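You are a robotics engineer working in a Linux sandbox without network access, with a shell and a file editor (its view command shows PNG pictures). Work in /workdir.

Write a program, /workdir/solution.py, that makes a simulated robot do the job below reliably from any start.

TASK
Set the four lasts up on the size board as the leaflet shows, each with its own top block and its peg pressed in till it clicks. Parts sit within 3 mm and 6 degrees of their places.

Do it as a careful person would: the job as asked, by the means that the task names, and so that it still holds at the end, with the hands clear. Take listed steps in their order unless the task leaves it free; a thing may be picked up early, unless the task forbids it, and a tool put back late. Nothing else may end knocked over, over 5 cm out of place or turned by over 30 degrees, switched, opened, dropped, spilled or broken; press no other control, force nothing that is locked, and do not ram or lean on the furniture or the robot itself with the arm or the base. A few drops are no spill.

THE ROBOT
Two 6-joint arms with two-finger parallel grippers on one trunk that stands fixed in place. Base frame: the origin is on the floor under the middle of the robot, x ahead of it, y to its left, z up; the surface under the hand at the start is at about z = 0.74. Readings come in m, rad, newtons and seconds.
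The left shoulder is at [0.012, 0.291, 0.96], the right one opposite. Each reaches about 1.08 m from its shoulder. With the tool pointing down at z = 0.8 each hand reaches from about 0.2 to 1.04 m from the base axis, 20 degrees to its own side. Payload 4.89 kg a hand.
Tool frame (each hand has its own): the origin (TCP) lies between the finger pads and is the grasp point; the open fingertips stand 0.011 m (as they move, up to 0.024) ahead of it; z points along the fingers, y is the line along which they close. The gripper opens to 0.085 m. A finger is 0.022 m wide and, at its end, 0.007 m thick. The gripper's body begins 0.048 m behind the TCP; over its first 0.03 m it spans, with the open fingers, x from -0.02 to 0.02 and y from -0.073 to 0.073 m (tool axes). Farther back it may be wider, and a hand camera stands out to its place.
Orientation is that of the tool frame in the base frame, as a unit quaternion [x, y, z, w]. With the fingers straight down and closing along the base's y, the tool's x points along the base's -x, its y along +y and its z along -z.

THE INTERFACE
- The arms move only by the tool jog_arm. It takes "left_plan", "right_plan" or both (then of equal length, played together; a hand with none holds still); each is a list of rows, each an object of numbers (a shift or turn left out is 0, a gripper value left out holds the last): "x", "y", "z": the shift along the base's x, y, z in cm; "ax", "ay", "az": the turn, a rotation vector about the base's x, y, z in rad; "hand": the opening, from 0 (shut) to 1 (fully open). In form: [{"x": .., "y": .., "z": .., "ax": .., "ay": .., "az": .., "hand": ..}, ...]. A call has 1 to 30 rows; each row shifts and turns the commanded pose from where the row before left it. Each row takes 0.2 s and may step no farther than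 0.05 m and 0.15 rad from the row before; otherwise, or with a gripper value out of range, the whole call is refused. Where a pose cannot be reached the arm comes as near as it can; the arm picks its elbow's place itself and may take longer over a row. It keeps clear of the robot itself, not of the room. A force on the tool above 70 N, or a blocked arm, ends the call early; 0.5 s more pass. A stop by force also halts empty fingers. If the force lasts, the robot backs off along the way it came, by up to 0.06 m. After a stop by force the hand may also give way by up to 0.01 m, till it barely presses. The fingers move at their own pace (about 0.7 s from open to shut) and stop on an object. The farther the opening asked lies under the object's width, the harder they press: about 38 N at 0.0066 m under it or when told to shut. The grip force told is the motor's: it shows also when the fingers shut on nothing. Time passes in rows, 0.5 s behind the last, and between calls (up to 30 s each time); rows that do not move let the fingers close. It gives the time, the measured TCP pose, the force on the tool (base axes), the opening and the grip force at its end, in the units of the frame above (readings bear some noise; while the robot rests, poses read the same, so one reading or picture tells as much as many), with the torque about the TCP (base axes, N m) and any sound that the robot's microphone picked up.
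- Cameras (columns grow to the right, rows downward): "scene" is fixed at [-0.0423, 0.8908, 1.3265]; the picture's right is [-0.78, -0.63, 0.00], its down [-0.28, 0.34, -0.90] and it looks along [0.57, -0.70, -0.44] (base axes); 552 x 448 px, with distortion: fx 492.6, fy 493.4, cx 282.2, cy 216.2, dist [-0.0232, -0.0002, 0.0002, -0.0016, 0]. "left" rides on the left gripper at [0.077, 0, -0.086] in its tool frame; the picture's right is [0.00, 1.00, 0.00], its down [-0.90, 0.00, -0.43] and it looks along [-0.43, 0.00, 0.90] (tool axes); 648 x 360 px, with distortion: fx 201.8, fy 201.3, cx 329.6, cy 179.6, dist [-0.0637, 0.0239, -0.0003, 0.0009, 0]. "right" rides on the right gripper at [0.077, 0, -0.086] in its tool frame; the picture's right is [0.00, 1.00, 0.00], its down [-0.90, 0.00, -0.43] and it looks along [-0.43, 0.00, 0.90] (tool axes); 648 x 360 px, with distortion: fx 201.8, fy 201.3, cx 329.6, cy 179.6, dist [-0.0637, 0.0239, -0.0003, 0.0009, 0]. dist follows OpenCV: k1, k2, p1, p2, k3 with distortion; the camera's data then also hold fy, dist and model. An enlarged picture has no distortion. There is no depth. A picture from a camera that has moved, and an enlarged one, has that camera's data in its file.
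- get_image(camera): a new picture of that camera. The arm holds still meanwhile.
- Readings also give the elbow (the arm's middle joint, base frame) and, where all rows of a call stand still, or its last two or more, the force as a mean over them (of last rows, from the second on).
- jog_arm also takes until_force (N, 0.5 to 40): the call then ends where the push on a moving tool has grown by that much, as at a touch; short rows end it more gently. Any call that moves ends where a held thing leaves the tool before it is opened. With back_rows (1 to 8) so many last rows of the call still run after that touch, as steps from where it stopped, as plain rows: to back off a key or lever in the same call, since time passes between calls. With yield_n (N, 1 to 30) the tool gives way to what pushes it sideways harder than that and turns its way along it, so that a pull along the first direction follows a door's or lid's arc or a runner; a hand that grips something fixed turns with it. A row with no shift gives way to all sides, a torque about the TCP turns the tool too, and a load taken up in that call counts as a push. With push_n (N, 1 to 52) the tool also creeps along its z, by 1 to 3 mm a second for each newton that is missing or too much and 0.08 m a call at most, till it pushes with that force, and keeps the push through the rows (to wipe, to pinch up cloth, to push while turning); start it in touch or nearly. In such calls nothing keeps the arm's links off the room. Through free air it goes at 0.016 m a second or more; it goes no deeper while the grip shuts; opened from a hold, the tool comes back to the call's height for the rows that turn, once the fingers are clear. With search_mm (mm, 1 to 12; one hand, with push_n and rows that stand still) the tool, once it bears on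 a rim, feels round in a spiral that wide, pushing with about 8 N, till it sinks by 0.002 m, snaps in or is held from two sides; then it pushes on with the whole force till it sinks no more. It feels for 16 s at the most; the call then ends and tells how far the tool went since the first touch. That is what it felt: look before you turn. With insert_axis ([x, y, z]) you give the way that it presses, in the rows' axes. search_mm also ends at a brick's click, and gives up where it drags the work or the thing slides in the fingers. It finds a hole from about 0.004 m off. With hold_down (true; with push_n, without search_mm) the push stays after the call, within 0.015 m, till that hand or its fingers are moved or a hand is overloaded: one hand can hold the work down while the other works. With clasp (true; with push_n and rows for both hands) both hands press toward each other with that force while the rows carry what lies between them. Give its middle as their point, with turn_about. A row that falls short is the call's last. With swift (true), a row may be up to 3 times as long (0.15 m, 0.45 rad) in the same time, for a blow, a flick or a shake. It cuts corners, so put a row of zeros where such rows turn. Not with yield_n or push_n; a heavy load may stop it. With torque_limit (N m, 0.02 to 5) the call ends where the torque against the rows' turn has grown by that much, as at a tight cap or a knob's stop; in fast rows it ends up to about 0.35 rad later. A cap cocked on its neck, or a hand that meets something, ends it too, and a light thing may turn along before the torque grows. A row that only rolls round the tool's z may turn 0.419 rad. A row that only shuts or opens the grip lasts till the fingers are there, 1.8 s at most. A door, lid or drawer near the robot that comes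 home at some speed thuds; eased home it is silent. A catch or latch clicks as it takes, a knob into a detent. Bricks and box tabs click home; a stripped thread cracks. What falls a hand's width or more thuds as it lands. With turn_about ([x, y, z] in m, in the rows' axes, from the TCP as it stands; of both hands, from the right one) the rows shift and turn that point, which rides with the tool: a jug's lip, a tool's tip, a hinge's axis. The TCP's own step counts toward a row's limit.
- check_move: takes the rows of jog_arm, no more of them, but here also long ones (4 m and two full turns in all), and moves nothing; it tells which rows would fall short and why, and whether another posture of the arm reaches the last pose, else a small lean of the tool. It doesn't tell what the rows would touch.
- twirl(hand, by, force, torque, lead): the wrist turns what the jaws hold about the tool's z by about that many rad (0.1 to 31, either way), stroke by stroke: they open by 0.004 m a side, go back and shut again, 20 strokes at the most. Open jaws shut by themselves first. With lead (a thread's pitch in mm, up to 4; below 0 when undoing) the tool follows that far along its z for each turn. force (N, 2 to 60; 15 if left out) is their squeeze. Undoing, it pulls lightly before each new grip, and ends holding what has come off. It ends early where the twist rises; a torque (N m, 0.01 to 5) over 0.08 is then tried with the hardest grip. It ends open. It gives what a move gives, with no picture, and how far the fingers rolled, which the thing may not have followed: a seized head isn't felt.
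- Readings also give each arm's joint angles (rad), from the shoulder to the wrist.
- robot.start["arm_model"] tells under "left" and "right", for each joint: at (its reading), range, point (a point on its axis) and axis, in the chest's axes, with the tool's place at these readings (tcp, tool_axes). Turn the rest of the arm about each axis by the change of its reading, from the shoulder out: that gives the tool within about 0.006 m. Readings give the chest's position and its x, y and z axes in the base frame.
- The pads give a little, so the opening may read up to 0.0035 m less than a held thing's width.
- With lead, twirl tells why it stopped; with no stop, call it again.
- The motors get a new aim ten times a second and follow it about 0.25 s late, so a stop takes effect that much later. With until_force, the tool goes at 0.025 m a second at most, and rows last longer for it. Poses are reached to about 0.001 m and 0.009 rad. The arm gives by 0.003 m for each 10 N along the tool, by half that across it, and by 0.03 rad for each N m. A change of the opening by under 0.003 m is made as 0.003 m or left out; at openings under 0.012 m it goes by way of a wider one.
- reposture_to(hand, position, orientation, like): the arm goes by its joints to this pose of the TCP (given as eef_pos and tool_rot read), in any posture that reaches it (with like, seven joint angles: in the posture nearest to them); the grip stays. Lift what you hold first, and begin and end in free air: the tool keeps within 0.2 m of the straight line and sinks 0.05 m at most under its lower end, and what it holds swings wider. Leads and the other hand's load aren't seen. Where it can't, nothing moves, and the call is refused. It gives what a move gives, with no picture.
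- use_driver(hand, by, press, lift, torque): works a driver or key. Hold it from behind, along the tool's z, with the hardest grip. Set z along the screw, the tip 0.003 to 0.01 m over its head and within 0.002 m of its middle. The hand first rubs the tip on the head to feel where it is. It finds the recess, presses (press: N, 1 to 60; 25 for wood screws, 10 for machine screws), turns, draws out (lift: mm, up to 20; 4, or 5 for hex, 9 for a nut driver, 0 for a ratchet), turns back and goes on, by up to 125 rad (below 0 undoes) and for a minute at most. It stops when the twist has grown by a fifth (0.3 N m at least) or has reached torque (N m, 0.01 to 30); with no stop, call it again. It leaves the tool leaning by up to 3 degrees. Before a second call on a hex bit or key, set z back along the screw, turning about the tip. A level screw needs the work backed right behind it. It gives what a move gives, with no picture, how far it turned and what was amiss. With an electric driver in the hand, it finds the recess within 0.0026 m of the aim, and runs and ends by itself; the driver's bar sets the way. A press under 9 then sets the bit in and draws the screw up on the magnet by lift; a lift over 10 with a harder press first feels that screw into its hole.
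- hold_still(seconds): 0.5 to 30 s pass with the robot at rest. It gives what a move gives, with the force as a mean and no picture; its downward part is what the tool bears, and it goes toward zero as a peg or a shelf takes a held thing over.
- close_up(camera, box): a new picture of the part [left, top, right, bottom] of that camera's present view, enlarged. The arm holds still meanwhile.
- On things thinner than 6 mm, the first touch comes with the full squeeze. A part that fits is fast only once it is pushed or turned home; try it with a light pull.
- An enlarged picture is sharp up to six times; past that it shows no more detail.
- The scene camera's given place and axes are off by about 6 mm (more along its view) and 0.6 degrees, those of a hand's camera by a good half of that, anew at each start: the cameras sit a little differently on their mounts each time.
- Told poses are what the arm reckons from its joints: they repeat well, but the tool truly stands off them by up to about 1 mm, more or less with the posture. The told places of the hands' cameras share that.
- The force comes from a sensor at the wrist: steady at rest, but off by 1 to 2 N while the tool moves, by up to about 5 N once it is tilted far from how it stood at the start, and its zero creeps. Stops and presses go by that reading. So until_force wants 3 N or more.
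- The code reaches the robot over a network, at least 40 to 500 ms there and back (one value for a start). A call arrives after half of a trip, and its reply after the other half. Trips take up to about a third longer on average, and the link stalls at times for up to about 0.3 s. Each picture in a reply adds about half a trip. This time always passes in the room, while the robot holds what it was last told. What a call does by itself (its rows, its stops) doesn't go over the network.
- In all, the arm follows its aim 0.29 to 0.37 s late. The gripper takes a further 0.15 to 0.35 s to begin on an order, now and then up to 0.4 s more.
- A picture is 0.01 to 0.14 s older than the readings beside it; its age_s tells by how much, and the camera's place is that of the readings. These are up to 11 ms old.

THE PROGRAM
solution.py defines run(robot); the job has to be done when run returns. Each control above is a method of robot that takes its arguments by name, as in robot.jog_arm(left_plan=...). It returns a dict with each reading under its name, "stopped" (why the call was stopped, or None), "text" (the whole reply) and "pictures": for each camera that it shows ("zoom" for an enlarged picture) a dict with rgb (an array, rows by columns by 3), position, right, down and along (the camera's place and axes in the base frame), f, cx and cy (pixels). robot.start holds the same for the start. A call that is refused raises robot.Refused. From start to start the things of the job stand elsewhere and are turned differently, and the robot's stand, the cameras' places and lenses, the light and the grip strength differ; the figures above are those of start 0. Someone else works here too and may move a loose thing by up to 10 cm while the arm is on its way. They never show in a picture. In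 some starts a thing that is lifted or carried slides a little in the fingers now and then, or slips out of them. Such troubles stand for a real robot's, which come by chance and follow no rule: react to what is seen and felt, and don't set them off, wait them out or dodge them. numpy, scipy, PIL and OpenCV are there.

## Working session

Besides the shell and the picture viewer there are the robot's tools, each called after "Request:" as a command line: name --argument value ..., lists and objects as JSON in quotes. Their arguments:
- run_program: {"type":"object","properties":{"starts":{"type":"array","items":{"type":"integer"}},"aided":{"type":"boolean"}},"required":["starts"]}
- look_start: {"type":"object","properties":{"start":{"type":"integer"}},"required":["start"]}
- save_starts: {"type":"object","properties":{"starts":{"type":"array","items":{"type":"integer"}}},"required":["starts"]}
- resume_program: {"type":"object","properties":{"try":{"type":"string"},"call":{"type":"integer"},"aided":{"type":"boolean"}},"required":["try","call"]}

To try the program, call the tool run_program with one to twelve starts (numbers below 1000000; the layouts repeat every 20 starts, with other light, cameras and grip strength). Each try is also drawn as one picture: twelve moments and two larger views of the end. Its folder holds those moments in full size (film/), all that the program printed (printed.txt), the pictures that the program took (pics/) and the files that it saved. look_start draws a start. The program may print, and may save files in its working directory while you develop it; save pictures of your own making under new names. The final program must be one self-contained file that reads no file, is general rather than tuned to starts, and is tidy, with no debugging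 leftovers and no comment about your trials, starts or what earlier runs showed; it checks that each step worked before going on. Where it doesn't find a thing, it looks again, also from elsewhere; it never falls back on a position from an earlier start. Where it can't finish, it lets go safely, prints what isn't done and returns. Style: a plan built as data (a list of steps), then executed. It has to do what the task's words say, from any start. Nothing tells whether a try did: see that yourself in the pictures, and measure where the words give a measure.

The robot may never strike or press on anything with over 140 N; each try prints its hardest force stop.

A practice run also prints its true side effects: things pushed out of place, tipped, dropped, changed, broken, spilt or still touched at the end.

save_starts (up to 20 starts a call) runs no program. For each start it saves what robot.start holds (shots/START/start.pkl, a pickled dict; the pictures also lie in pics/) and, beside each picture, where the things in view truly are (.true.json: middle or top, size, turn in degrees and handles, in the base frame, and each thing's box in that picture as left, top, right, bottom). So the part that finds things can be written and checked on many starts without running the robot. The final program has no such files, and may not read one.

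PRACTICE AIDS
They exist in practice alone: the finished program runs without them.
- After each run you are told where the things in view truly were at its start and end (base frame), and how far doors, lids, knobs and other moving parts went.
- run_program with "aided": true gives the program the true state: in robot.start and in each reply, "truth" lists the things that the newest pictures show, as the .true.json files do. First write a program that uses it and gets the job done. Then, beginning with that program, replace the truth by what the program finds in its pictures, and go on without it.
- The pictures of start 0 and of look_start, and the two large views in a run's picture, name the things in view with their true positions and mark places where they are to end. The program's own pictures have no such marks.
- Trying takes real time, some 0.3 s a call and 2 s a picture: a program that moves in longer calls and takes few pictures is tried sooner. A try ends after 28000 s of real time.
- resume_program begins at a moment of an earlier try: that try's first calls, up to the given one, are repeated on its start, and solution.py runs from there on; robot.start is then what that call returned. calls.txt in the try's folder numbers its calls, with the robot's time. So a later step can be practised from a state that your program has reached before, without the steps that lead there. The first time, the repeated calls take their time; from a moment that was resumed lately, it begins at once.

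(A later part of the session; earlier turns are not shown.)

```bash
cd /workdir; python3 dev/story.py 023 | cut -c1-1500
```

```text
##### 023_start61
yellow last: [l c1.3 t0 t w50 @91] DROP unseated#34(yellow last 0.85 1.5 -4.1 1.8 -3.6 0.1 -9.6) #34(0.57 -0.02 0.771 up 0 -0.1 1) unseated#36(yellow last 0.80 1.5 -4.2 1.8 -3.2 0 -9.6) #36(0.57 -0.02 0.771 up 0 -0.1 1) [r c1.0 t5 t w50 @117]
blue block: [l c0.0 t0 t w35 @179] DROP #56(0.59 -0.10 0.803 up 0.4 0 0.9) #58(0.59 -0.10 0.803 up 0.4 0 0.9) [r c0.6 t23 h w35 @210] miss15 slid#67(-1.5 -0.1 -0.8 0.1 9.3 -0.3)
yellow block: [r c0.6 t0 t w33 @234] DROP #72(0.44 -0.01 0.755 up 0 0 1) #74(0.44 -0.01 0.755 up 0 0 1) [l c3.6 t9 t w33 @265]
blue peg: [r c0.0 t0 t w16 @335] DROP #95(0.52 -0.15 0.76 up -0.7 0.8 0.1) #97(0.52 -0.16 0.764 up -1 0.1 -0.1) [r c11.6 t16 h w15 @365] !the blue peg has to be taken another way !there is no way to take the blue peg #103(0.52 -0.16 0.762 up -1 -0.3 0) #105(0.52 -0.15 0.76 up -1 0 0.2) [l c11.8 t9 h w15 @379] down14 #109(0.36 -0.06 0.748 up -0.9 -0.4 0) #111(0.36 -0.06 0.748 up -1 0.1 0.1) [l c0.8 t39 h w16 @404]
yellow peg: [r c0.7 t39 h w16 @438] DROP #120(0.28 -0.04 0.748 up -1 0.1 0.1) #122(0.28 -0.04 0.748 up -1 0.1 0.1) [l c0.8 t39 h w16 @472]
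red peg: [l c0.0 t0 h w16 @503] down14 #134(0.71 0.24 0.748 up -0.9 0.3 0.2) #136(0.71 0.24 0.747 up -1 0.1 0.1) [l c0.7 t40 h w16 @526] DROP #140(0.34 0.07 0.748 up -1 -0.1 0.1) #142(0.34 0.07 0.748 up -1 -0.1 0.1) [r c0.8 t39 h w16 @555]
##### 023_start62
white last: [l c0.7 t0 h w58 @48] DROP #25(0.43 -0.06 0.771 up 0.1 0 1) #27(0.43 -0.06 0.77 up 0.1 -0.1 1) [r c0.7 t7 h w58 @72]
white block: [r c0.0 t0 t w38 @158] DROP #51(0.65 -0.29 0.759 up -0.6 0 -0.8) #53(0.65 -0.29 0.759 up -0.6 0 -0.8) [r c6.6 t58 t w46 @184] down13 #59(0.46 -0.31 0.757 up 0 0 1) #61(0.46 -0.31 0.757 up 0 0 1) [l c0.6 t0 t w38 @207] !the white block is not where it was #64(0.43 -0.40 0.757 up 0 0 1) #66(0.43 -0.40 0.757 up 0 0 1) [r c1.0 t0 h w38 @223] slid#70(-2.6 0 4.1 0.1 4.7 0.2) miss16 slid#73(-1 0.4 7.5 1.3 12.5 1.3)
blue block: [l c0.0 t0 t w35 @249] miss18 slid#79(0.8 0 -0.6 -0.2 -6.2 -0.1) miss17 slid#81(0.4 0.1 -1.3 0 -7 -0.4)
yellow block: [r c2.1 t0 h w33 @282] DROP #86:no #88(0.58 0.17 0.791 up -0.7 -0.1 -0.7) #91(0.60 0.09 0.803 up 1 0 -0.2) [l c6.0 t45 t w39 @320] !the yellow block is not where it was #97(0.56 0.17 0.799 up -0.6 0 -0.8) #99(0.56 0.16 0.789 up -0.4 0 -0.9) [l c5.7 t30 t w39 @334] !the yellow block is not where it was #102(0.61 0.09 0.792 up 0.1 -1 0) #104:no #102:no #106(0.86 0.36 0.777 up 0.9 -0.2 0.2) #109:no #106(0.83 0.34 0.794 up 1 -0.3 -0.1) #111:no #106(0.58 0.18 0.797 up -0.6 -0.1 -0.8) #113:no #106(0.83 0.36 0.786 up -0.7 -0.1 -0.7) #115:no #106:no #117(0.58 0.12 0.791 up -0.5 0.1 -0.8) #123:no #117(0.61 0.04 0.79 up 0 0.8 -0.7) #125:no #117(0.84 0.39 0.788 up 0.9 -0.1 0.3) #127:no !the yellow block is not to be found #139:no #141(0.86 0.36 0.776 up 0.9 -0.2 0.2) #144:no #141(0.58 0.18 0.798 up -0.6 0.1 -0.8) #146(0.60 0.09 0.826 up 1 0.1 0.1) #141:no [l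 c6.8 t38 t w33 @440] !the yellow block is not where it was #149(0.61 0.07 0.806 up 1 -0.1 0.1) #151(0.57 0.17 0.792 up -0.7 -0.3 -0.6) [l c9.5 t33 h w39 @454] !the yellow block is not where it was #154(0.61 0.09 0.808 up 1 -0.1 0.2) #156:no #154:no #158(0.58 0.18 0.796 up -0.4 0 -0.9) #161:no #158(0.86 0.35 0.781 up -0.1 -0.9 -0.4) #163:no #158(0.84 0.35 0.797 up 0.1 0.9 -0.4) #165:no #158(0.85 0.37 0.778 up -0.7 -0.1 -0.8) #167:no #158:no #169(0.57 0.13 0.808 up 0 -1 -0.2) #175:no #169(0.85 0.39 0.801 up 1 -0.1 0) #177:no #169(0.54 0.19 0.797 up -0.6 -0.3 -0.8) #179:no !the yellow block is not to be found #191:no #193
##### 023_start65
red last: [r c0.0 t0 t w46 @100] DROP unseated#34(red last 0.87 -8.1 -2.5 3.5 0.4 0.3 -7.6) #34(0.56 0.17 0.772 up 0 0 1) unseated#36(red last 0.88 -8 -2.5 3.2 0.2 0.2 -7.5) #36(0.56 0.17 0.771 up 0 0 1) [r c2.3 t0 t w22 @126] !the fingers missed the red last #40(0.53 0.16 0.771 up 0 0 1) #42(0.53 0.16 0.771 up 0 0 1) [l c2.7 t0 h w22 @146]
blue block: [l c0.0 t0 t w35 @185] miss16 slid#58(1.4 0 -1 -0.3 -9.8 0)
yellow block: [r c0.0 t0 t w33 @212] DROP #63(0.58 0.04 0.781 up 0.2 1 0.1) #65(0.58 0.04 0.782 up 0.2 1 0.2) [l c19.5 t0 h w65 @248] down15 #73(0.37 0.03 0.755 up 0 0 1) #75(0.37 0.03 0.755 up 0 0 1) [l c0.5 t0 h w33 @271] miss14
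blue peg: [r c0.0 t0 h w16 @346] DROP #96(0.39 0.03 0.748 up -1 0.1 0.1)
##### 023_start73
white last: [l c0.3 t0 t w58 @36] SLIP down56 #18(0.51 0.51 0.762 up 0 0 1) #20(0.51 0.51 0.762 up 0 0 1) [l c0.5 t0 t w58 @62] DROP #24(0.66 -0.01 0.776 up 0 0 1) #26(0.66 -0.01 0.776 up 0 0 1) [r c0.7 t0 h w58 @85]
blue last: [r c0.3 t0 t w54 @105] SLIP #34(0.67 -0.15 0.76 up 0 0 1) #36(0.67 -0.15 0.76 up 0 0 1) [r c1.0 t0 t w54 @127]
blue block: [l c3.4 t0 h w57 @210] down15 #61(0.62 -0.21 0.756 up 0 0 1) #63(0.62 -0.21 0.756 up 0 0 1) [r c0.0 t0 t w35 @237] DROP #67(0.53 0.06 0.758 up -0.6 0 -0.8) #69(0.53 0.06 0.758 up -0.6 0 -0.8) [l c7.3 t58 h w43 @264] down15 #74(0.47 0.04 0.756 up 0 0 1) unseated#76(blue block 0.53 4.6 -2.3 0 0 0 0.1) #76(0.47 0.04 0.756 up 0 0 1) [l c0.5 t0 h w35 @287]
yellow block: [r c1.9 t15 t w33 @305] SLIP #85(0.51 0.16 0.755 up 0 0 1) #87(0.51 0.16 0.755 up 0 0 1) [r c1.4 t0 t w33 @331]
red block: [l c0.0 t0 t w30 @352] down15 #96(0.81 0.39 0.753 up 0 0 1) #98(0.81 0.39 0.753 up 0 0 1) [l c1.7 t0 h w30 @377] SLIP #102(0.65 0.38 0.755 up -0.6 0 -0.8) #104(0.65 0.38 0.755 up -0.6 0 -0.8) [l c6.0 t58 h w36 @402] down15 #110(0.66 0.39 0.753 up 0 0 1) #112(0.66 0.39 0.753 up 0 0 1) [l c2.2 t0 h w30 @425]
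blue peg: [r c0.0 t0 t w16 @475] SLIP #126(0.67 -0.15 0.748 up -0.9 0.5 0.1) #128(0.67 -0.15 0.748 up -1 0.1 0.1) [r c1.6 t19 h w16 @500] slid#132(-2.4 0.2 5.2 0 -9.4 0.4) #136(0.63 0.02 0.767 up -0.9 0.1 -0.3) #138(0.63 0.02 0.763 up -1 0.1 -0.1) !there is no way to take the blue peg #140(0.63 0.02 0.76 up -1 0.3 0.1) #142(0.63 0.02 0.764 up -1 0.2 -0.1) [l c11.5 t15 t w15 @539] down14 #146(0.46 0.04 0.749 up -0.9 0.4 -0.1) #148(0.46 0.04 0.748 up -0.9 0.4 0.2) [l c0.7 t40 h w16 @562]
red peg: [l c3.3 t29 h w16 @625] DROP #162(0.44 0.35 0.748 up -1 -0.1 0.1) #164(0.44 0.35 0.748 up -1 -0.1 0.1) [l c1.2 t39 h w16 @654]
##### 023_start74
red last: [r c0.7 t0 h w46 @101] DROP unseated#34(red last 0.85 -0.7 0.4 0.3 0.5 2 -2.1) #34(0.56 0.12 0.768 up 0 0 1) unseated#36(red last 0.83 -0.9 0.5 1.1 0.4 2.2 -2) #36(0.56 0.12 0.769 up 0 0 1) [r c2.2 t2 t w22 @127]
white block: [r c2.2 t14 h w61 @149] down15 #46(0.71 -0.31 0.757 up 0 0 1) #48(0.71 -0.31 0.757 up 0 0 1) [r c0.5 t0 h w38 @172] DROP #52(0.60 -0.12 0.81 up 0 -1 -0.1) #54:no #52:no
blue block: [l c0.0 t0 t w35 @209] DROP #65(0.43 -0.05 0.759 up 0.1 -1 -0.2) #67(0.43 -0.05 0.758 up 0.1 -1 -0.2) [r c5.8 t56 h w57 @237] SLIP !the fingers missed the blue block #71(0.44 -0.06 0.759 up 0.1 -1 -0.3) #73(0.44 -0.07 0.759 up 0.1 -1 -0.3) [l c6.5 t60 h w57 @256] !the fingers missed the blue block #76(0.44 -0.06 0.758 up 0.1 -1 -0.3) #78(0.44 -0.06 0.759 up 0.1 -1 -0.3) [r c6.9 t60 h w57 @276] !the blue block has to be taken another way [l c6.9 t60 h w57 @280] !the fingers missed the blue block #82(0.44 -0.06 0.758 up 0.1 -1 -0.3) #84(0.44 -0.06 0.758 up 0.1 -1 -0.2) [r c8.0 t56 h w57 @301] !the fingers missed the blue block #87(0.44 -0.08 0.759 up 0.1 -1 -0.3) #89(0.44 -0.08 0.758 up 0.1 -1 -0.2) [l c9.1 t44 h w57 @321] down15 #93(0.36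 -0.06 0.756 up 0 0 1) #95(0.36 -0.06 0.756 up 0 0 1) [r c0.0 t0 t w35 @345]
red block: [l c1.7 t0 h w30 @384] DROP #109(0.57 0.10 0.795 up -0.1 1 -0.2) #111(0.57 0.10 0.797 up -0.2 0.9 -0.3) [l c16.2 t0 h w42 @412] down22 #117(0.56 0.28 0.756 up 0.1 1 -0.2) #119(0.56 0.28 0.756 up 0.1 1 -0.2) [l c5.8 t45 h w48 @435] down15 #123(0.57 0.29 0.753 up 0 0 1) #125(0.57 0.29 0.753 up 0 0 1) [l c2.2 t0 h w30 @458]
white peg: [l c0.0 t0 t w16 @476] DROP #134(0.33 -0.14 0.755 up 0.2 -0.4 -0.9) #136(0.32 -0.14 0.748 up -1 0.1 0.1) [r c0.7 t39 h w16 @510] miss21 miss29 miss30 miss21 miss21 miss21 !the white peg does not go in down14 #156(0.56 -0.30 0.748 up -1 0.1 0.1) #158(0.57 -0.31 0.757 up -0.3 0.2 -0.9) [r c0.2 t25 t w6 @571] !the fingers missed the white peg unseated#161(white peg 0.48 0.8 1 1.3 0.3 -0.3 0) #161(0.56 -0.30 0.748 up -1 0.1 0.1) #163(0.57 -0.31 0.756 up -0.1 0.3 -0.9) [r c0.7 t26 t w6 @589] !the fingers missed the white peg #166(0.56 -0.30 0.748 up -1 0.1 0.1) #168(0.56 -0.30 0.748 up -1 0.1 0.1) [r c1.2 t39 h w16 @607] miss30 miss21 miss30 miss21 miss30 miss20 !the white peg does not go in down13 !the white peg is not in its hole #186(0.38 -0.12 0.772 up -0.8 0 0.6) #188(0.36 -0.11 0.75 up -0.9 0.3 -0.1) [l c2.0 t50 h w16 @678] #195(0.57 -0.19 0.758 up -0.9 -0.2 0.4) unseated#197(white peg 0.49 -4.7 -1.6 5.2 -0.1 -1.5 0) #197(0.57 -0.19 0.759 up -0.9 0.2 0.4) [r c14.5 t36 t w15 @709] down15 #201(0.56 -0.31 0.753 up -0.9 0.1 -0.4) #203(0.56 -0.30 0.76 up -0.2 0.2 -0.9) [l c0.9 t28 h w6 @732] !the fingers missed the white peg #206(0.56 -0.31 0.748 up -1 0.1 0.1) #208(0.56 -0.30 0.759 up -0.3 -0.1 -0.9) [r c2.2 t25 t w6 @750] !the fingers missed the white peg
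##### 023_start78
white last: [l c0.0 t0 t w58 @46] !the white last is not where it was #23(0.42 0.44 0.762 up 0 0 1) #25(0.42 0.44 0.762 up 0 0 1) [l c0.5 t0 t w58 @61] DROP #29(0.56 -0.08 0.775 up 0 0 1) #31(0.55 -0.08 0.775 up 0 0 1) [r c0.0 t0 t w58 @84]
blue last: [r c0.4 t14 t w54 @104] slid#40(5.5 0.1 1.5 0.8 2.5 0)
yellow last: [l c0.0 t0 t w50 @125] DROP unseated#45(yellow last 0.89 -1.4 3.6 2.6 0.3 0.1 16.1) #45(0.57 0.09 0.772 up 0 0 1) unseated#47(yellow last 0.88 -1.4 3.7 2.8 0.3 0 16.2) #47(0.57 0.09 0.773 up 0 0 1) [r c0.9 t0 h w50 @154]
red last: [r c0.7 t0 h w46 @174] DROP #57(0.45 0.16 0.769 up 0.2 0 1) #59(0.45 0.16 0.769 up 0.2 0 1) [l c0.7 t10 h w46 @198]
white block: [r c0.5 t0 h w38 @218] miss18 miss19 slid#74(-3.3 -0.6 -1.5 -2.7 26.4 1.6)
blue block: [l c0.0 t0 t w35 @249] DROP #78(0.39 -0.11 0.758 up -0.6 0 -0.8) #80(0.39 -0.11 0.758 up -0.6 0 -0.8) [r c6.3 t58 h w43 @278] down15 #84(0.37 -0.11 0.756 up 0 0 1) #86(0.37 -0.11 0.756 up 0 0 1) [r c0.0 t0 t w35 @301] slid#90(1.8 0.2 3.8 -0.3 -0.4 -1.3)
yellow block: [r c0.0 t0 t w33 @320] DROP #95(0.41 0.03 0.757 up 0 0.9 -0.3) #97(0.41 0.03 0.758 up 0 0.9 -0.3) [l c7.6 t52 h w53 @354] down15 #104(0.36 0.03 0.755 up 0 0 1) #106(0.36 0.03 0.755 up 0 0 1) [l c0.5 t0 h w33 @377]
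red block: [l c2.0 t0 h w48 @395] down15 #115(0.72 0.34 0.753 up 0 0 1) #117(0.72 0.34 0.753 up 0 0 1) [l c1.1 t0 h w30 @418]
blue peg: [r c0.0 t0 t w16 @467] DROP #131(0.66 0.05 0.785 up 0 0 -1) #133(0.66 0.05 0.773 up 0 0 -1) [l c0.3 t29 t w6 @502] slid#139(5.3 0.2 3.3 0.5 -11.1 -0.6) down5 #140(0.66 0.33 0.748 up -1 0.1 0.1) #142(0.66 0.33 0.748 up -1 0.1 0.1) [l c0.7 t39 h w16 @525]
yellow peg: [r c0.7 t40 h w16 @556] DROP #151(0.36 0.13 0.748 up -1 0.1 0.1) #153(0.36 0.13 0.748 up -1 0.1 0.1) [l c0.1 t20 t w16 @590]
```

```bash
cd /workdir && grep -h "feel back" runs/023*/dbg.txt | awk '{printf "%s %s | ", $3,$5}'; echo; grep -h -A4 "feel back" runs/023*/dbg.txt | grep "seated" | awk '{printf "%s,%s ", $10,$11}'; echo; sed -n '/call 36$/,/call 62$/p' runs/023_start73/dbg.txt | cut -c1-200; sed -n '/call 218$/,/call 249$/p' runs/023_start78/dbg.txt | cut -c1-120; grep -A12 "feel press" runs/023_start78/dbg.txt | head -14 | tr '\n' ';'; echo; grep -h "push" runs/023*/dbg.txt | awk '{print $3}' | sort -n | tail -5 | tr '\n' ' '; tail -8 runs/023_start65/dbg.txt | cut -c1-160
```

```text
True 3.4 | False 3.3 | True 4.0 | True 3.7 | True 3.5 | False 2.4 | True 3.0 | False 1.9 | True 4.4 | False 2.8 | True 3.3 | True 3.6 | True 3.9 | True 3.1 | True 3.6 | True 4.6 | True 2.9 | True 3.7 | True 3.4 | True 2.9 | True 3.5 | True 3.9 | True 3.8 | True 3.8 | 
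-0.3,-0.1 -0.6,-0.2 -0.3,0.2 0.1,-0.6 0.6,0.2 -0.2,0.2 0.1,-0.1 -0.2,-0.1 0,0.7 -0.4,0.1 -0.1,0.1 -0.2,-0.8 0.9,0 0.1,-0.3 0,-0.2 -0.1,-0.3 0.6,0.5 0,-0.6 0.2,0.5 -0.2,-0.4 0.3,-0.2 -0.5,0.1 -0.2,-0.2 -0.3,0 
== white last left cost 0.3 tilt 0 cam t w 58 [0.57 0.45 0.76] t 82.3 call 36
  #17 confirm last 0.92 1.00 0.8 0.3 0 0 0 -0.1
  STOP stopped in row 4 (left hand): the held thing left the tool; the commanded pose is now the  [0.57 0.45 0.81] t 112.2
Setback: the left hand did not get where it was sent (stopped in row 4 (left hand): the held thing left the tool; the commanded pose is now the measured one)
  feel put_down True left 56.1 [-0.4  0.1  1.3]
  find white last True [18, 19] ([0.511, 0.508, 0.762], 'up', array([0., 0., 1.]))
  find white last True [20, 21] ([0.511, 0.508, 0.762], 'up', array([0., 0., 1.]))
== white last left cost 0.5 tilt 0 cam t w 58 [0.51 0.51 0.76] t 149.9 call 62
== white top block right cost 0.5 tilt 0 cam h w 38 [ 0.84 -0.28  0.76] t 479.0 call 218
  #67 confirm block 0.99 1.00 -0.4 1.3 0 0 0 0.8
  #68 hold 0.90/0.90 0.8 0.4 -0.5 0.5 -0.1 -0.5 open 39.2 
  #69 hold 0.84/0.84 0.1 0 -0.1 0.1 0.2 -0.1 open 39.2 
  #69 take_aim last 0.73 0.10 -1.1 0 0 0 0 0
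  #70 hold 0.84/0.84 0 0 -0.1 -0.1 0 0 open 39.2 
  #70 take_aim last 0.68 0.19 -1 -0.2 0 0 0 0.4
  feel put_in True left 18.5 [ 3.5 -0.2 -1.3]
  #71 hold 0.88/0.88 0 -0.1 0.1 0.1 -0.1 -0.1 open 38.8 
  #71 take_aim last 0.83 0.11 -1 0.1 0 0 0 -0.1
  #72 hold 0.85/0.85 0 0.1 0 -0.1 0 -0.1 open 38.8 
  #72 take_aim last 0.76 0.18 -1.2 0.4 0 0 0 -0.1
  feel put_in True left 19.2 [ 4.4  1.3 -1.3]
  #73 hold 0.84/0.84 -0.1 0 0.3 0.2 0 0 open 38.8 
  #73 take_aim last 0.80 0.11 -1 -0.5 0 0 0 -0.5
  #74 hold 0.31/0.81 -3.3 -0.6 -1.5 -2.7 26.4 1.6 open 37.6 
  #74 take_aim last 0.67 0.14 -1.3 -0.6 0 0 0 -0.4
  feel put_in True left 3.6 [ 4.6 -0.5  0.6]
  #75 seated white top block True base 0.84 own 0.91 -0.9 -0.4 0 0 0 0.1
== blue top block left cost 0.0 tilt 0 cam t w 35 [0.69 0.29 0.76] t 527.7 call 249
  feel press True left 34.7 [ 0.8 -0.3 -0.1];  push 891.5 5;  push 889.5 13;  push 883.3 14;  push 877.9 14;  push 871.4 14;  SOUND heard: snap 'snap';  push 865.3 14;== blue peg right cost 0.0 tilt 0 cam t w 16 [ 0.59 -0.39  0.79] t 1005.1 call 467;  #129 confirm peg 0.91 0.54 -0.2 0.5 0 0 0 -0.9;  #130 hold 0.93/0.93 -0.8 0.5 -0.6 0.5 0.3 0 open 15.9 ;  DROP blue peg [0.57 0.   0.94];  SOUND heard: thud 'thud';--;
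20 20 21 21 25   #100 seated white last True base 0.96 own 0.80 -0.4 0.3 0 -0.8 0.2 0.3
  #100 seated white top block True base 0.81 own 0.82 -0.4 0.1 0 0 0 -0.6
  #100 seated white peg True base 0.82 own 0.89 0.8 0.1 -3.5 -0.3 0.1 0
  #101 seated blue last True base 0.92 own 0.82 -0.1 0.2 -1.4 0.4 -0.3 -0.2
  #101 seated blue top block True base 0.76 own 0.93 0.2 -0.9 0 0 0 -0.3
  #101 seated blue peg NO base 0.91 own 0.21 -0.1 0.3 0 -0.8 -0.3 0
  #102 seated blue peg NO base 0.97 own 0.19 0 -0.1 0 -0.2 0.2 0
The blue peg is out of its place.
```

```bash
cd /workdir && python3 dev/show.py 023_start74 54 55 56 70 75 76 81 158 159 && grep -E "^  #(5[2-9]|6[01]) " runs/023_start74/dbg.txt | cut -c1-140
```

```text
  #52 seated white top block NO base 0.84 own 0.44 1.4 0.4 0 0 0 0.7
  #54 seated white top block NO base 0.83 own 0.45 1 0.3 0 0 0 0.3
  #56 seated white top block True base 0.80 own 0.65 0.6 1.1 0 0 0 -0.6
  #59 seated white last True base 0.97 own 0.77 -0.4 0.8 -0.2 -0.5 0.1 0.3
  #59 seated white top block NO base 0.76 own 0.44 1.5 0.8 0 0 0 0
  #60 seated white top block True base 0.91 own 0.53 0.3 0.3 0 0 0 0.2
```

View /workdir/pics/a.png

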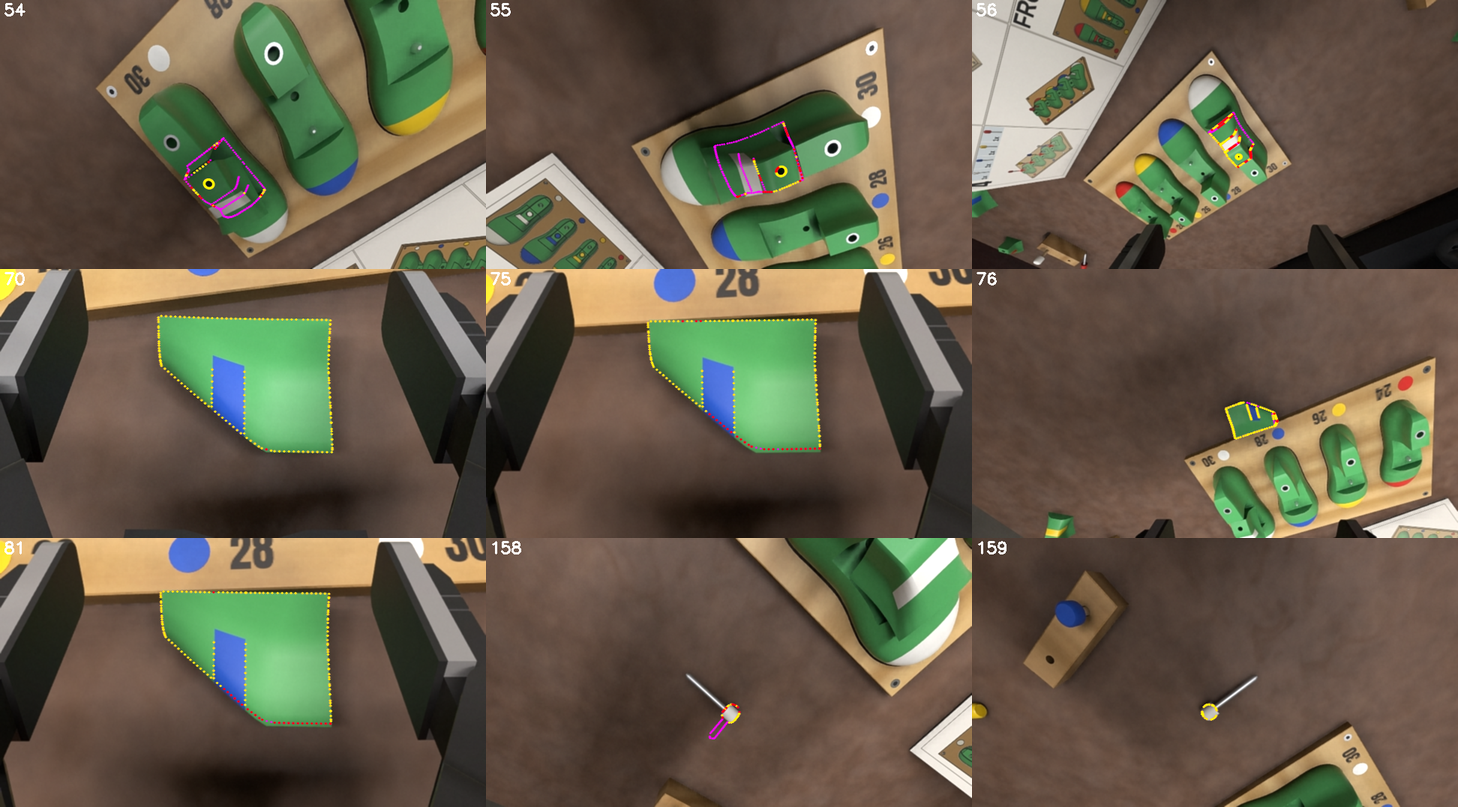

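```bash
cd /workdir && ls src dev && wc -l src/*.py && cat src/a_head.py src/b1_shape.py src/b2_table.py src/b3_parts.py src/b4_hand.py
```

```text
dev:
build.py
cal0.pkl
cal0.py
cal1.pkl
cal1.py
calf.py
carve.py
colstat.py
d1.py
data0.py
dbg.py
det.py
drop.py
ed.py
exlib.py
falltest.py
findshow.py
findtest.py
fitboard.py
fitmodel.py
handviz.py
holdtest.py
holdtest2.py
lib.py
marks.py
model.pkl
mont.py
odd.py
orth.py
orth2.py
paintstat.py
plantest.py
poses.pkl
prep.pkl
prep.py
probe.py
show.py
state.py
story.py
t1.py
table.txt
tr.py
x1.py
x2.py
x3.py

src:
a_head.py
b1_shape.py
b2_table.py
b3_parts.py
b4_hand.py
c_view.py
d_fit.py
e_arm.py
f_things.py
g_parts.py
h_plan.py
i_scene.py
j_job.py
   86 src/a_head.py
   98 src/b1_shape.py
   27 src/b2_table.py
  123 src/b3_parts.py
   46 src/b4_hand.py
  149 src/c_view.py
  154 src/d_fit.py
  168 src/e_arm.py
   78 src/f_things.py
  197 src/g_parts.py
  159 src/h_plan.py
  197 src/i_scene.py
  255 src/j_job.py
 1737 total
"""Sets four shoe lasts up on the size board: lasts into their pockets, top blocks onto
the lasts, pegs through the blocks till they click.

Things are found by fitting their shapes to the edges in the hand cameras' pictures.
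Lengths are in metres unless a name or comment says mm; a pose is a 4 x 4 matrix.
"""
import functools
import itertools
import math
import operator
from collections import Counter, namedtuple

import cv2
import numpy as np
from scipy.ndimage import maximum_filter1d
from scipy.spatial import ConvexHull
from scipy.spatial.transform import Rotation

MM = 0.001
TABLE = 0.74
COLOURS = ("white", "blue", "yellow", "red")
HANDS = ("left", "right")
X, Y, Z = np.eye(3)


# ---------------------------------------------------------------- poses

def turn(vector):
    return Rotation.from_rotvec(vector).as_matrix()


def rotvec(matrix):
    return Rotation.from_matrix(matrix[:3, :3]).as_rotvec()


def frame(position=(0, 0, 0), rotation=np.eye(3)):
    pose = np.eye(4)
    pose[:3, :3], pose[:3, 3] = rotation, position
    return pose


def inverse(pose):
    return frame(-pose[:3, :3].T @ pose[:3, 3], pose[:3, :3].T)


def place(pose, points):
    return np.asarray(points) @ pose[:3, :3].T + pose[:3, 3]


def shifted(pose, offset):
    return frame(offset) @ pose


def turned(pose, vector, about):
    return frame(about, turn(vector)) @ frame(-np.asarray(about)) @ pose


def difference(start, end):
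    """The shift and the turn from one pose to another, in the base frame."""
    return np.r_[end[:3, 3] - start[:3, 3], rotvec(end[:3, :3] @ start[:3, :3].T)]


def unit(vector):
    return vector / np.maximum(np.linalg.norm(vector, axis=-1, keepdims=True), 1e-12)


def wrap(angle):
    return (angle + np.pi) % (2 * np.pi) - np.pi


def angle_between(a, b):
    return float(np.arccos(np.clip(unit(a) @ unit(b), -1, 1)))


def swing(a, b):
    """The shortest turn that takes direction a to direction b."""
    axis = np.cross(a, b)
    if np.linalg.norm(axis) < 1e-9:
        axis = np.cross(a, X if abs(a[0]) < 0.9 else Y)
    return turn(unit(axis) * angle_between(a, b))


def heading(vector):
    return float(np.arctan2(vector[1], vector[0]))


# ---------------------------------------------------------------- shapes

class Shape:
    """A closed triangle mesh with the lines that show on it.

    lofts: (rings, paints) each; rings are closed sections of equal length, paints name
    the colour between one ring and the next. marks: (line, surface normal or zeros, cue) each;
    walking along the line, the cue is strong on the left and weak on the right.
    rimmed: whether the silhouette counts among its lines.
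    """

    def __init__(self, lofts, marks=(), rimmed=True):
        self.rimmed = rimmed
        points, faces, paints = [], [], []
        for rings, colours in lofts:
            rings = np.asarray(rings)
            count, size = rings.shape[:2]
            index = sum(map(len, points)) + np.arange(count * size).reshape(count, size)
            points.append(rings.reshape(-1, 3))
            following = np.roll(index, -1, axis=1)
            for i, j in itertools.product(range(count - 1), range(size)):
                a, b, c, d = index[i, j], following[i, j], following[i + 1, j], index[i + 1, j]
                faces += [(a, b, c), (a, c, d)]
                paints += 2 * [colours[i] if isinstance(colours[i], str) else colours[i][j]]
            for ring, paint in ((index[0, ::-1], colours[0]), (index[-1], colours[-1])):
                for j in range(size // 2 - 1):
                    faces += [(ring[j], ring[j + 1], ring[-j - 2]), (ring[j], ring[-j - 2], ring[-j - 1])]
                    paints += 2 * [paint]
        self.points, self.faces, self.paints = np.concatenate(points), np.array(faces), np.array(paints)
        corners = self.points[self.faces]
        self.middles = corners.mean(axis=1)
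        spans = np.cross(corners[:, 1] - corners[:, 0], corners[:, 2] - corners[:, 0])
        self.normals, self.areas = unit(spans), np.linalg.norm(spans, axis=1) / 2
        owner = {(face[k], face[(k + 1) % 3]): n for n, face in enumerate(faces) for k in range(3)}
        self.edges = np.array(list(owner))
        self.own_face = np.array(list(owner.values()))
        self.far_face = np.array([owner[b, a] for a, b in owner])
        volumes = np.linalg.det(corners)
        self.centre = volumes @ corners.sum(axis=1) / (4 * volumes.sum())
        self.radius = np.linalg.norm(self.points - self.centre, axis=1).max()
        self.marks = [np.concatenate(column) for column in zip(*(self._mark(*mark) for mark in marks))]
        self.skin, self.skin_face = self._scatter(600)

    @staticmethod
    def _mark(line, normal, cue):
        line = np.asarray(line, float)
        normals = np.broadcast_to(normal, (len(line) - 1, 3))
        return (line[1:] + line[:-1]) / 2, unit(np.diff(line, axis=0)), normals, np.full(len(normals), cue)

    def _scatter(self, count):
        """Points spread evenly over the surface, and the face of each."""
        steps = (np.arange(count) + 0.5) / count
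        face = np.searchsorted(np.cumsum(self.areas), steps * self.areas.sum())
        u, v = (np.outer([0.7548777, 0.5698403], np.arange(count)) + 0.5) % 1
        weights = np.stack([1 - np.sqrt(u), np.sqrt(u) * (1 - v), np.sqrt(u) * v], axis=1)
        return np.einsum("nk,nkd->nd", weights, self.points[self.faces[face]]), face

    def rim(self, eye, spacing):
        """Samples along the edges where the surface turns away from the eye: (edge, fraction)."""
        facing = np.einsum("ij,ij->i", self.normals, eye - self.middles) > 0
        edge = np.flatnonzero(facing[self.own_face] & ~facing[self.far_face])
        ends = self.points[self.edges[edge]]
        reach = np.r_[0, np.cumsum(np.linalg.norm(ends[:, 1] - ends[:, 0], axis=1))]
        stops = np.arange(spacing / 2, reach[-1], spacing)
        k = np.searchsorted(reach, stops) - 1
        return edge[k], (stops - reach[k]) / (reach[k + 1] - reach[k])

    def hides(self, eye, points, margin=2 * MM):
        """Which of the points lie behind the shape as seen from the eye."""
        front = np.einsum("ij,ij->i", self.normals, eye - self.middles) > 0
        a, b, c = (self.points[self.faces[front, k]] - eye for k in range(3))
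        rays = points - eye
        sides = [rays @ np.cross(p, q).T for p, q in ((b, a), (c, b), (a, c))]
        through = (sides[0] > 0) & (sides[1] > 0) & (sides[2] > 0)
        limit = 1 - margin / np.linalg.norm(rays, axis=1)
        nearer = np.einsum("ij,ij->i", a, self.normals[front]) > limit[:, None] * (rays @ self.normals[front].T)
        return (through & nearer).any(axis=1)

    def encloses(self, points, depth):
        """Which of the points lie deeper than that inside the shape."""
        inside = np.linalg.norm(points - self.centre, axis=1) < self.radius
        for side in (Z, Y, -Y, X, -X):
            inside[inside] = self.hides(self.centre + side, points[inside], depth)
        return inside


def circle(centre, radius, count=16):
    angles = np.linspace(0, 2 * np.pi, count + 1)
    return np.asarray(centre) + radius * np.stack([np.cos(angles), np.sin(angles), 0 * angles], axis=1)


def section_ring(row):
    """A row of LAST_SECTIONS as a closed ring, up the left side and down the right."""
    width, height = np.reshape(row[2:], (-1, 2)).T
    y = row[1] + np.r_[width, -width[::-1]]
    return np.stack([np.full(len(y), row[0]), y, np.r_[height, height[::-1]]], axis=1)


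# Sections through the largest last with its block on, from heel to toe, in mm: x, the middle's y,
# then (half width, height) from the sole up. The other sizes are scaled copies.
LAST_SECTIONS = MM * np.array([
    [-94.5, 0.7, 3.5, 0.0, 3.0, 9.3, 2.0, 20.6, 0.9, 31.8, 1.0, 35.2, 0.8, 38.0, 0.8, 45.1, 0.6, 45.8],
    [-92.5, 0.6, 9.4, 0.0, 9.5, 9.1, 8.4, 20.7, 5.8, 31.8, 4.7, 37.7, 4.6, 43.3, 4.1, 57.6, 3.5, 61.7],
    [-88.5, 0.4, 16.1, 0.0, 16.9, 8.9, 15.9, 20.8, 13.4, 31.8, 10.2, 38.7, 8.3, 45.8, 8.2, 63.9, 8.0, 70.7],
    [-82.0, 0.4, 21.3, 0.0, 22.4, 9.0, 21.4, 20.9, 18.3, 31.8, 14.1, 38.8, 11.5, 46.5, 11.5, 66.1, 10.7, 75.6],
    [-74.0, 0.4, 24.3, 0.0, 26.0, 9.5, 24.6, 20.9, 20.8, 31.8, 16.4, 38.9, 13.1, 46.8, 13.2, 66.7, 12.1, 75.6],
    [-64.0, 0.6, 25.8, 0.0, 27.7, 9.4, 26.1, 21.0, 21.8, 31.8, 17.5, 39.1, 13.9, 47.1, 13.7, 67.0, 13.0, 75.6],
    [-51.0, 1.1, 25.8, 0.0, 27.6, 9.0, 26.4, 21.1, 21.7, 31.8, 17.5, 39.4, 13.9, 47.6, 13.4, 67.4, 13.0, 75.6],
    [-37.8, 1.7, 25.5, 0.0, 27.5, 8.7, 26.3, 20.9, 22.1, 31.8, 17.5, 39.5, 13.9, 47.9, 13.7, 67.6, 13.1, 75.6],
    [-26.0, 2.1, 25.7, 0.0, 27.5, 8.7, 26.2, 20.8, 22.2, 31.8, 17.8, 39.6, 13.9, 48.0, 13.8, 67.6, 13.4, 75.6],
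    [-17.0, 2.5, 25.8, 0.0, 27.7, 8.7, 26.4, 20.8, 22.3, 31.8, 18.0, 39.7, 14.1, 48.0, 13.7, 67.6, 13.4, 75.6],
    [-12.5, 2.7, 26.2, 0.0, 28.0, 8.8, 26.6, 20.9, 22.6, 31.8, 18.4, 39.8, 14.5, 48.1, 14.0, 66.8, 13.3, 74.7],
    [-6.7, 2.7, 27.0, 0.0, 28.6, 9.0, 27.3, 20.9, 22.7, 31.8, 19.2, 40.2, 15.8, 48.7, 14.5, 64.4, 12.8, 71.0],
    [4.9, 2.8, 28.8, 0.0, 30.6, 8.9, 28.8, 20.2, 23.5, 31.8, 21.0, 40.1, 17.9, 48.1, 15.1, 58.2, 12.0, 62.3],
    [14.0, 2.3, 31.2, 0.0, 32.7, 8.4, 30.8, 19.7, 24.7, 31.8, 22.3, 39.1, 19.1, 46.0, 14.8, 52.5, 10.6, 55.6],
    [24.6, 1.5, 33.5, 0.0, 35.2, 7.7, 33.3, 19.4, 26.2, 31.8, 23.2, 36.9, 19.3, 41.9, 14.1, 45.7, 8.7, 47.8],
    [35.0, 0.8, 35.3, 0.0, 36.9, 8.1, 35.1, 18.4, 29.3, 27.7, 24.4, 32.3, 19.0, 35.8, 13.3, 38.4, 7.5, 40.2],
    [46.0, 0.3, 35.6, 0.0, 37.2, 7.0, 35.5, 16.5, 29.6, 24.2, 24.7, 28.2, 18.9, 31.3, 12.9, 33.5, 7.1, 35.0],
    [56.0, -0.3, 34.7, 1.3, 36.5, 6.5, 34.5, 15.0, 28.8, 21.9, 23.8, 25.2, 18.2, 27.9, 12.4, 30.3, 6.5, 31.1],
    [66.3, -0.9, 32.4, 2.7, 34.0, 7.2, 32.0, 14.7, 26.9, 20.3, 22.3, 23.3, 17.1, 25.9, 11.6, 28.0, 5.7, 28.6],
    [77.0, -1.6, 27.5, 3.9, 28.6, 8.3, 26.9, 14.0, 22.8, 18.4, 19.4, 21.1, 14.9, 22.9, 9.8, 24.5, 4.6, 25.6],
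    [86.0, -2.2, 20.3, 5.6, 20.9, 9.6, 19.5, 13.7, 16.5, 16.3, 14.5, 17.9, 11.1, 19.6, 7.1, 20.7, 3.1, 21.4],
    [91.5, -2.7, 11.9, 7.0, 12.0, 9.6, 11.2, 12.4, 9.6, 13.4, 8.7, 14.1, 6.4, 15.0, 4.0, 16.1, 1.4, 16.3],
    [94.5, -3.0, 2.6, 8.0, 2.6, 8.9, 2.6, 10.1, 2.5, 10.2, 2.5, 10.3, 1.6, 10.4, 0.3, 10.9, 0.3, 11.5],
])
NOTCH_BACK, STRIPE, NOTCH_FRONT, TOE_CAP = 7, 11, 14, 18    # rows of LAST_SECTIONS
SEAT, LAST_TOP = 31.8 * MM, 75.6 * MM
PEG_HOLE, THIMBLE = MM * np.array([-23.6, 2.1, 0]), MM * np.array([-62.4, 0.2, 0])
BLOCK_PLAY = 0.6 * MM
SCALE = {"white": 1.0, "blue": 176 / 189, "yellow": 163 / 189, "red": 150 / 189}
HEAD_RADIUS, HEAD_LENGTH, SHAFT_RADIUS, PEG_BITE = 8 * MM, 15 * MM, 3 * MM, 10 * MM
BOARD_SIZE, POCKET_DEPTH, POCKET_PLAY = MM * np.array([235.5, 359.2, 14]), 4 * MM, 0.5 * MM
DOT_X, DOT_RADIUS, DOT_SHIFT, HEEL_X = 16.7 * MM, 9.0 * MM, 13.5 * MM, 35.8 * MM
POCKET_Y = {"white": -131.7 * MM, "blue": -41.6 * MM, "yellow": 46.4 * MM, "red": 131.6 * MM}
HOLDER_SIZE, HOLDER_HOLE, HOLDER_FLOOR = MM * np.array([100, 30, 36]), 28 * MM, 5 * MM
LEAFLET_SIZE, LEAFLET_RIDGE = np.array([0.193, 0.42, 0.265]), 0.145
TABLE_LOW, TABLE_HIGH = np.array([-0.3, -0.61]), np.array([0.53, 0.61])    # in the board's frame; a wall at +x


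def last_rings(colour, first, final, levels=slice(None)):
    return np.array([section_ring(np.r_[row[:2], row[2:].reshape(-1, 2)[levels].ravel()])
                     for row in SCALE[colour] * LAST_SECTIONS[first:final + 1]])


def divided(line, step):
    return [np.linspace(a, b, 2 + int(np.linalg.norm(b - a) / step)) for a, b in zip(line, line[1:])]


def paint_border(ring, toward):
    """Marks along an open run of a ring, between green and a colour that lies toward +x or -x."""
    return [(piece, unit(np.cross(toward * X, piece[1] - piece[0])), "green") for piece in divided(ring[::-toward], 2 * MM)]


def creases(ring):
    """Marks along the sharp edges round a flat end face."""
    return [(piece, np.zeros(3), "shade") for piece in divided(np.vstack([ring, ring[:1]]), 3 * MM)]


def last_shape(colour):
    """Origin: the middle of the sole; x toward the toe."""
    scale, final = SCALE[colour], len(LAST_SECTIONS) - 1
    fore = last_rings(colour, NOTCH_FRONT, final)
    notch = last_rings(colour, NOTCH_BACK, NOTCH_FRONT, slice(3, None))
    thimble = scale * (THIMBLE + LAST_TOP * Z)
    return Shape(
        [(last_rings(colour, 0, NOTCH_BACK), NOTCH_BACK * ["green"]),
         (last_rings(colour, NOTCH_BACK, NOTCH_FRONT, slice(4)), (NOTCH_FRONT - NOTCH_BACK) * ["green"]),
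         (fore, (TOE_CAP - NOTCH_FRONT) * ["green"] + (final - TOE_CAP) * [colour])],
        [(circle(thimble, 6 * MM)[::-1], Z, "green"),
         (circle(thimble, 3.8 * MM)[::-1], Z, "light"),
         (circle(scale * (PEG_HOLE + SEAT * Z), 3.4 * MM)[::-1], Z, "light")]
        + paint_border(fore[TOE_CAP - NOTCH_FRONT], 1) + creases(notch[0]) + creases(notch[-1]))


def block_shapes(colour):
    """The block with all its lines, with those that show once it is seated, and with its peg hole alone.

    It shares its last's frame: seated, both have the same pose.
    """
    rings = last_rings(colour, NOTCH_BACK, NOTCH_FRONT, slice(3, None))
    rings[0, :, 0] += BLOCK_PLAY
    rings[-1, :, 0] -= BLOCK_PLAY
    stripe, paints = STRIPE - NOTCH_BACK, (len(rings) - 1) * ["green"]
    paints[stripe] = 2 * ["green"] + 5 * [colour] + 3 * ["green"]
    hole = [(circle(SCALE[colour] * (PEG_HOLE + LAST_TOP * Z), 3.7 * MM, 36)[::-1], Z, "light")]
    top = hole + paint_border(rings[stripe, 2:-2], 1) + paint_border(rings[stripe + 1, 2:-2], -1)
    return (Shape([(rings, paints)], top + creases(rings[0]) + creases(rings[-1])),
            Shape([(rings, paints)], top, rimmed=False), Shape([(rings, paints)], hole, rimmed=False))


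def shaft_length(colour):
    return SCALE[colour] * (LAST_TOP - SEAT) + PEG_BITE


def peg_shape(colour):
    """Origin: the underside of the head; z from the tip toward the head."""
    length = shaft_length(colour)
    shaft = [(1.2 * MM, -length), (SHAFT_RADIUS, 3.5 * MM - length), (SHAFT_RADIUS, 0)]
    head = [(HEAD_RADIUS, 0), (HEAD_RADIUS, HEAD_LENGTH - 1.4 * MM), (HEAD_RADIUS - 1.2 * MM, HEAD_LENGTH)]
    return Shape([([circle(z * Z, radius, 24)[:-1] for radius, z in profile], 2 * [paint])
                  for profile, paint in ((shaft, "steel"), (head, colour))])


def rectangle(x0, x1, y0, y1):
    return np.array([(x0, y0, 0), (x1, y0, 0), (x1, y1, 0), (x0, y1, 0)])


def pocket_pose(colour):
    """Where a last sits, in the board's frame."""
    return frame((HEEL_X - SCALE[colour] * LAST_SECTIONS[0, 0], POCKET_Y[colour], BOARD_SIZE[2] - POCKET_DEPTH))


def dot_place(colour):
    return np.array([DOT_X, POCKET_Y[colour] + DOT_SHIFT, BOARD_SIZE[2]])


def board_shape():
    """Origin: the foot of the near edge's middle; x toward the toes."""
    length, width, height = BOARD_SIZE
    marks = []
    for colour in COLOURS:
        rows = SCALE[colour] * LAST_SECTIONS
        half = rows[:, 2::2].max(axis=1)
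        rim = np.c_[np.r_[rows[:, 0], rows[::-1, 0]], np.r_[rows[:, 1] + half, (rows[:, 1] - half)[::-1]]]
        run = unit(np.roll(rim, -1, axis=0) - np.roll(rim, 1, axis=0))
        rim = np.c_[rim + POCKET_PLAY * run[:, ::-1] * (-1, 1), np.full(len(rim), POCKET_DEPTH)]
        marks += [(place(pocket_pose(colour), np.vstack([rim, rim[:1]])), Z, "light"),
                  (circle(dot_place(colour), DOT_RADIUS, 20), Z, "shade")]
    foot = rectangle(0, length, -width / 2, width / 2)
    return Shape([([foot, foot + height * Z], ["wood"])], marks, rimmed=False)


def holder_shape():
    """Origin: the middle of its foot; x along its two holes."""
    length, width, height = HOLDER_SIZE
    foot = rectangle(-length / 2, length / 2, -width / 2, width / 2)
    return Shape([([foot, foot + height * Z], ["wood"])],
                 [(circle((x, 0, height), 3.5 * MM)[::-1], Z, "light") for x in (-HOLDER_HOLE, HOLDER_HOLE)])


def leaflet_shape():
    """Origin: the middle of its front edge; the sheet leans toward +x."""
    depth, width, height = LEAFLET_SIZE
    rings = [rectangle(part * LEAFLET_RIDGE, depth + part * (LEAFLET_RIDGE + MM - depth), -width / 2, width / 2)
             + part * height * Z for part in np.linspace(0, 1, 25)]
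    return Shape([(rings, 24 * ["paper"])])


# ---------------------------------------------------------------- the hand's shape

DOWN = np.diag([-1.0, 1.0, -1.0])
FULL_OPENING, EMPTY, PAD_HALF_WIDTH = 85 * MM, 2.5 * MM, 11 * MM
CAMERA_PLACE = MM * np.array([77, 0, -86])


def fingertip(opening):
    """How far the fingertips stand ahead of the TCP."""
    return 0.011 + 0.0546 * (np.sqrt(1 - ((opening / 2 - 0.0052) / 0.05715) ** 2) - 0.757)


def finger_boxes(opening):
    """The fingers and the palm as boxes (low corner, high corner) in the tool frame."""
    gap, tip = opening / 2 / MM, fingertip(opening) / MM
    finger = [(11, gap, gap + 7, tip - 38, tip),
              (8, gap + 7, gap + 13.5, tip - 38, tip - 5),
              (19.5, gap - 1, gap + 14, tip - 52, tip - 38),
              (14, gap + 14, gap + 32, tip - 56, tip - 36),
              (14, gap / 2 + 22, 0.6 * gap + 48, -48, tip - 52),
              (19.5, 0.75 * gap - 3, 0.8 * gap + 15, -48, tip - 52)]
    return MM * np.array([box for half, near, far, back, front in finger for box in (
        ((-half, near, back), (half, far, front)), ((-half, -far, back), (half, -near, front)))]
        + [((-20, -73, -100), (20, 73, -48))])


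BODY_BOXES = MM * np.array([((-39, -42, -300), (39, 42, -98)), ((-55, -18, -124), (-30, 18, -79)),
                            ((39, -14, -125), (99, 14, -82))])
WRIST_BALL = 0.065 * unit(np.array([step for step in itertools.product(range(-2, 3), repeat=3) if any(step)]))


def box_points(low, high, spacing):
    axes = [np.linspace(a, b, 2 + int((b - a) / spacing)) for a, b in zip(low, high)]
    grid = np.stack(np.meshgrid(*axes), axis=-1).reshape(-1, 3)
    return grid[(np.isclose(grid, low) | np.isclose(grid, high)).any(axis=1)]


@functools.cache
def finger_points(opening):
    """Points on the fingers and the palm, in the tool frame."""
    return np.vstack([box_points(low, high, 6 * MM if high[2] > 0 else 14 * MM) for low, high in finger_boxes(opening)])


@functools.cache
def hand_points(opening):
    return np.vstack([finger_points(opening), *(box_points(low, high, 14 * MM) for low, high in BODY_BOXES)])
```

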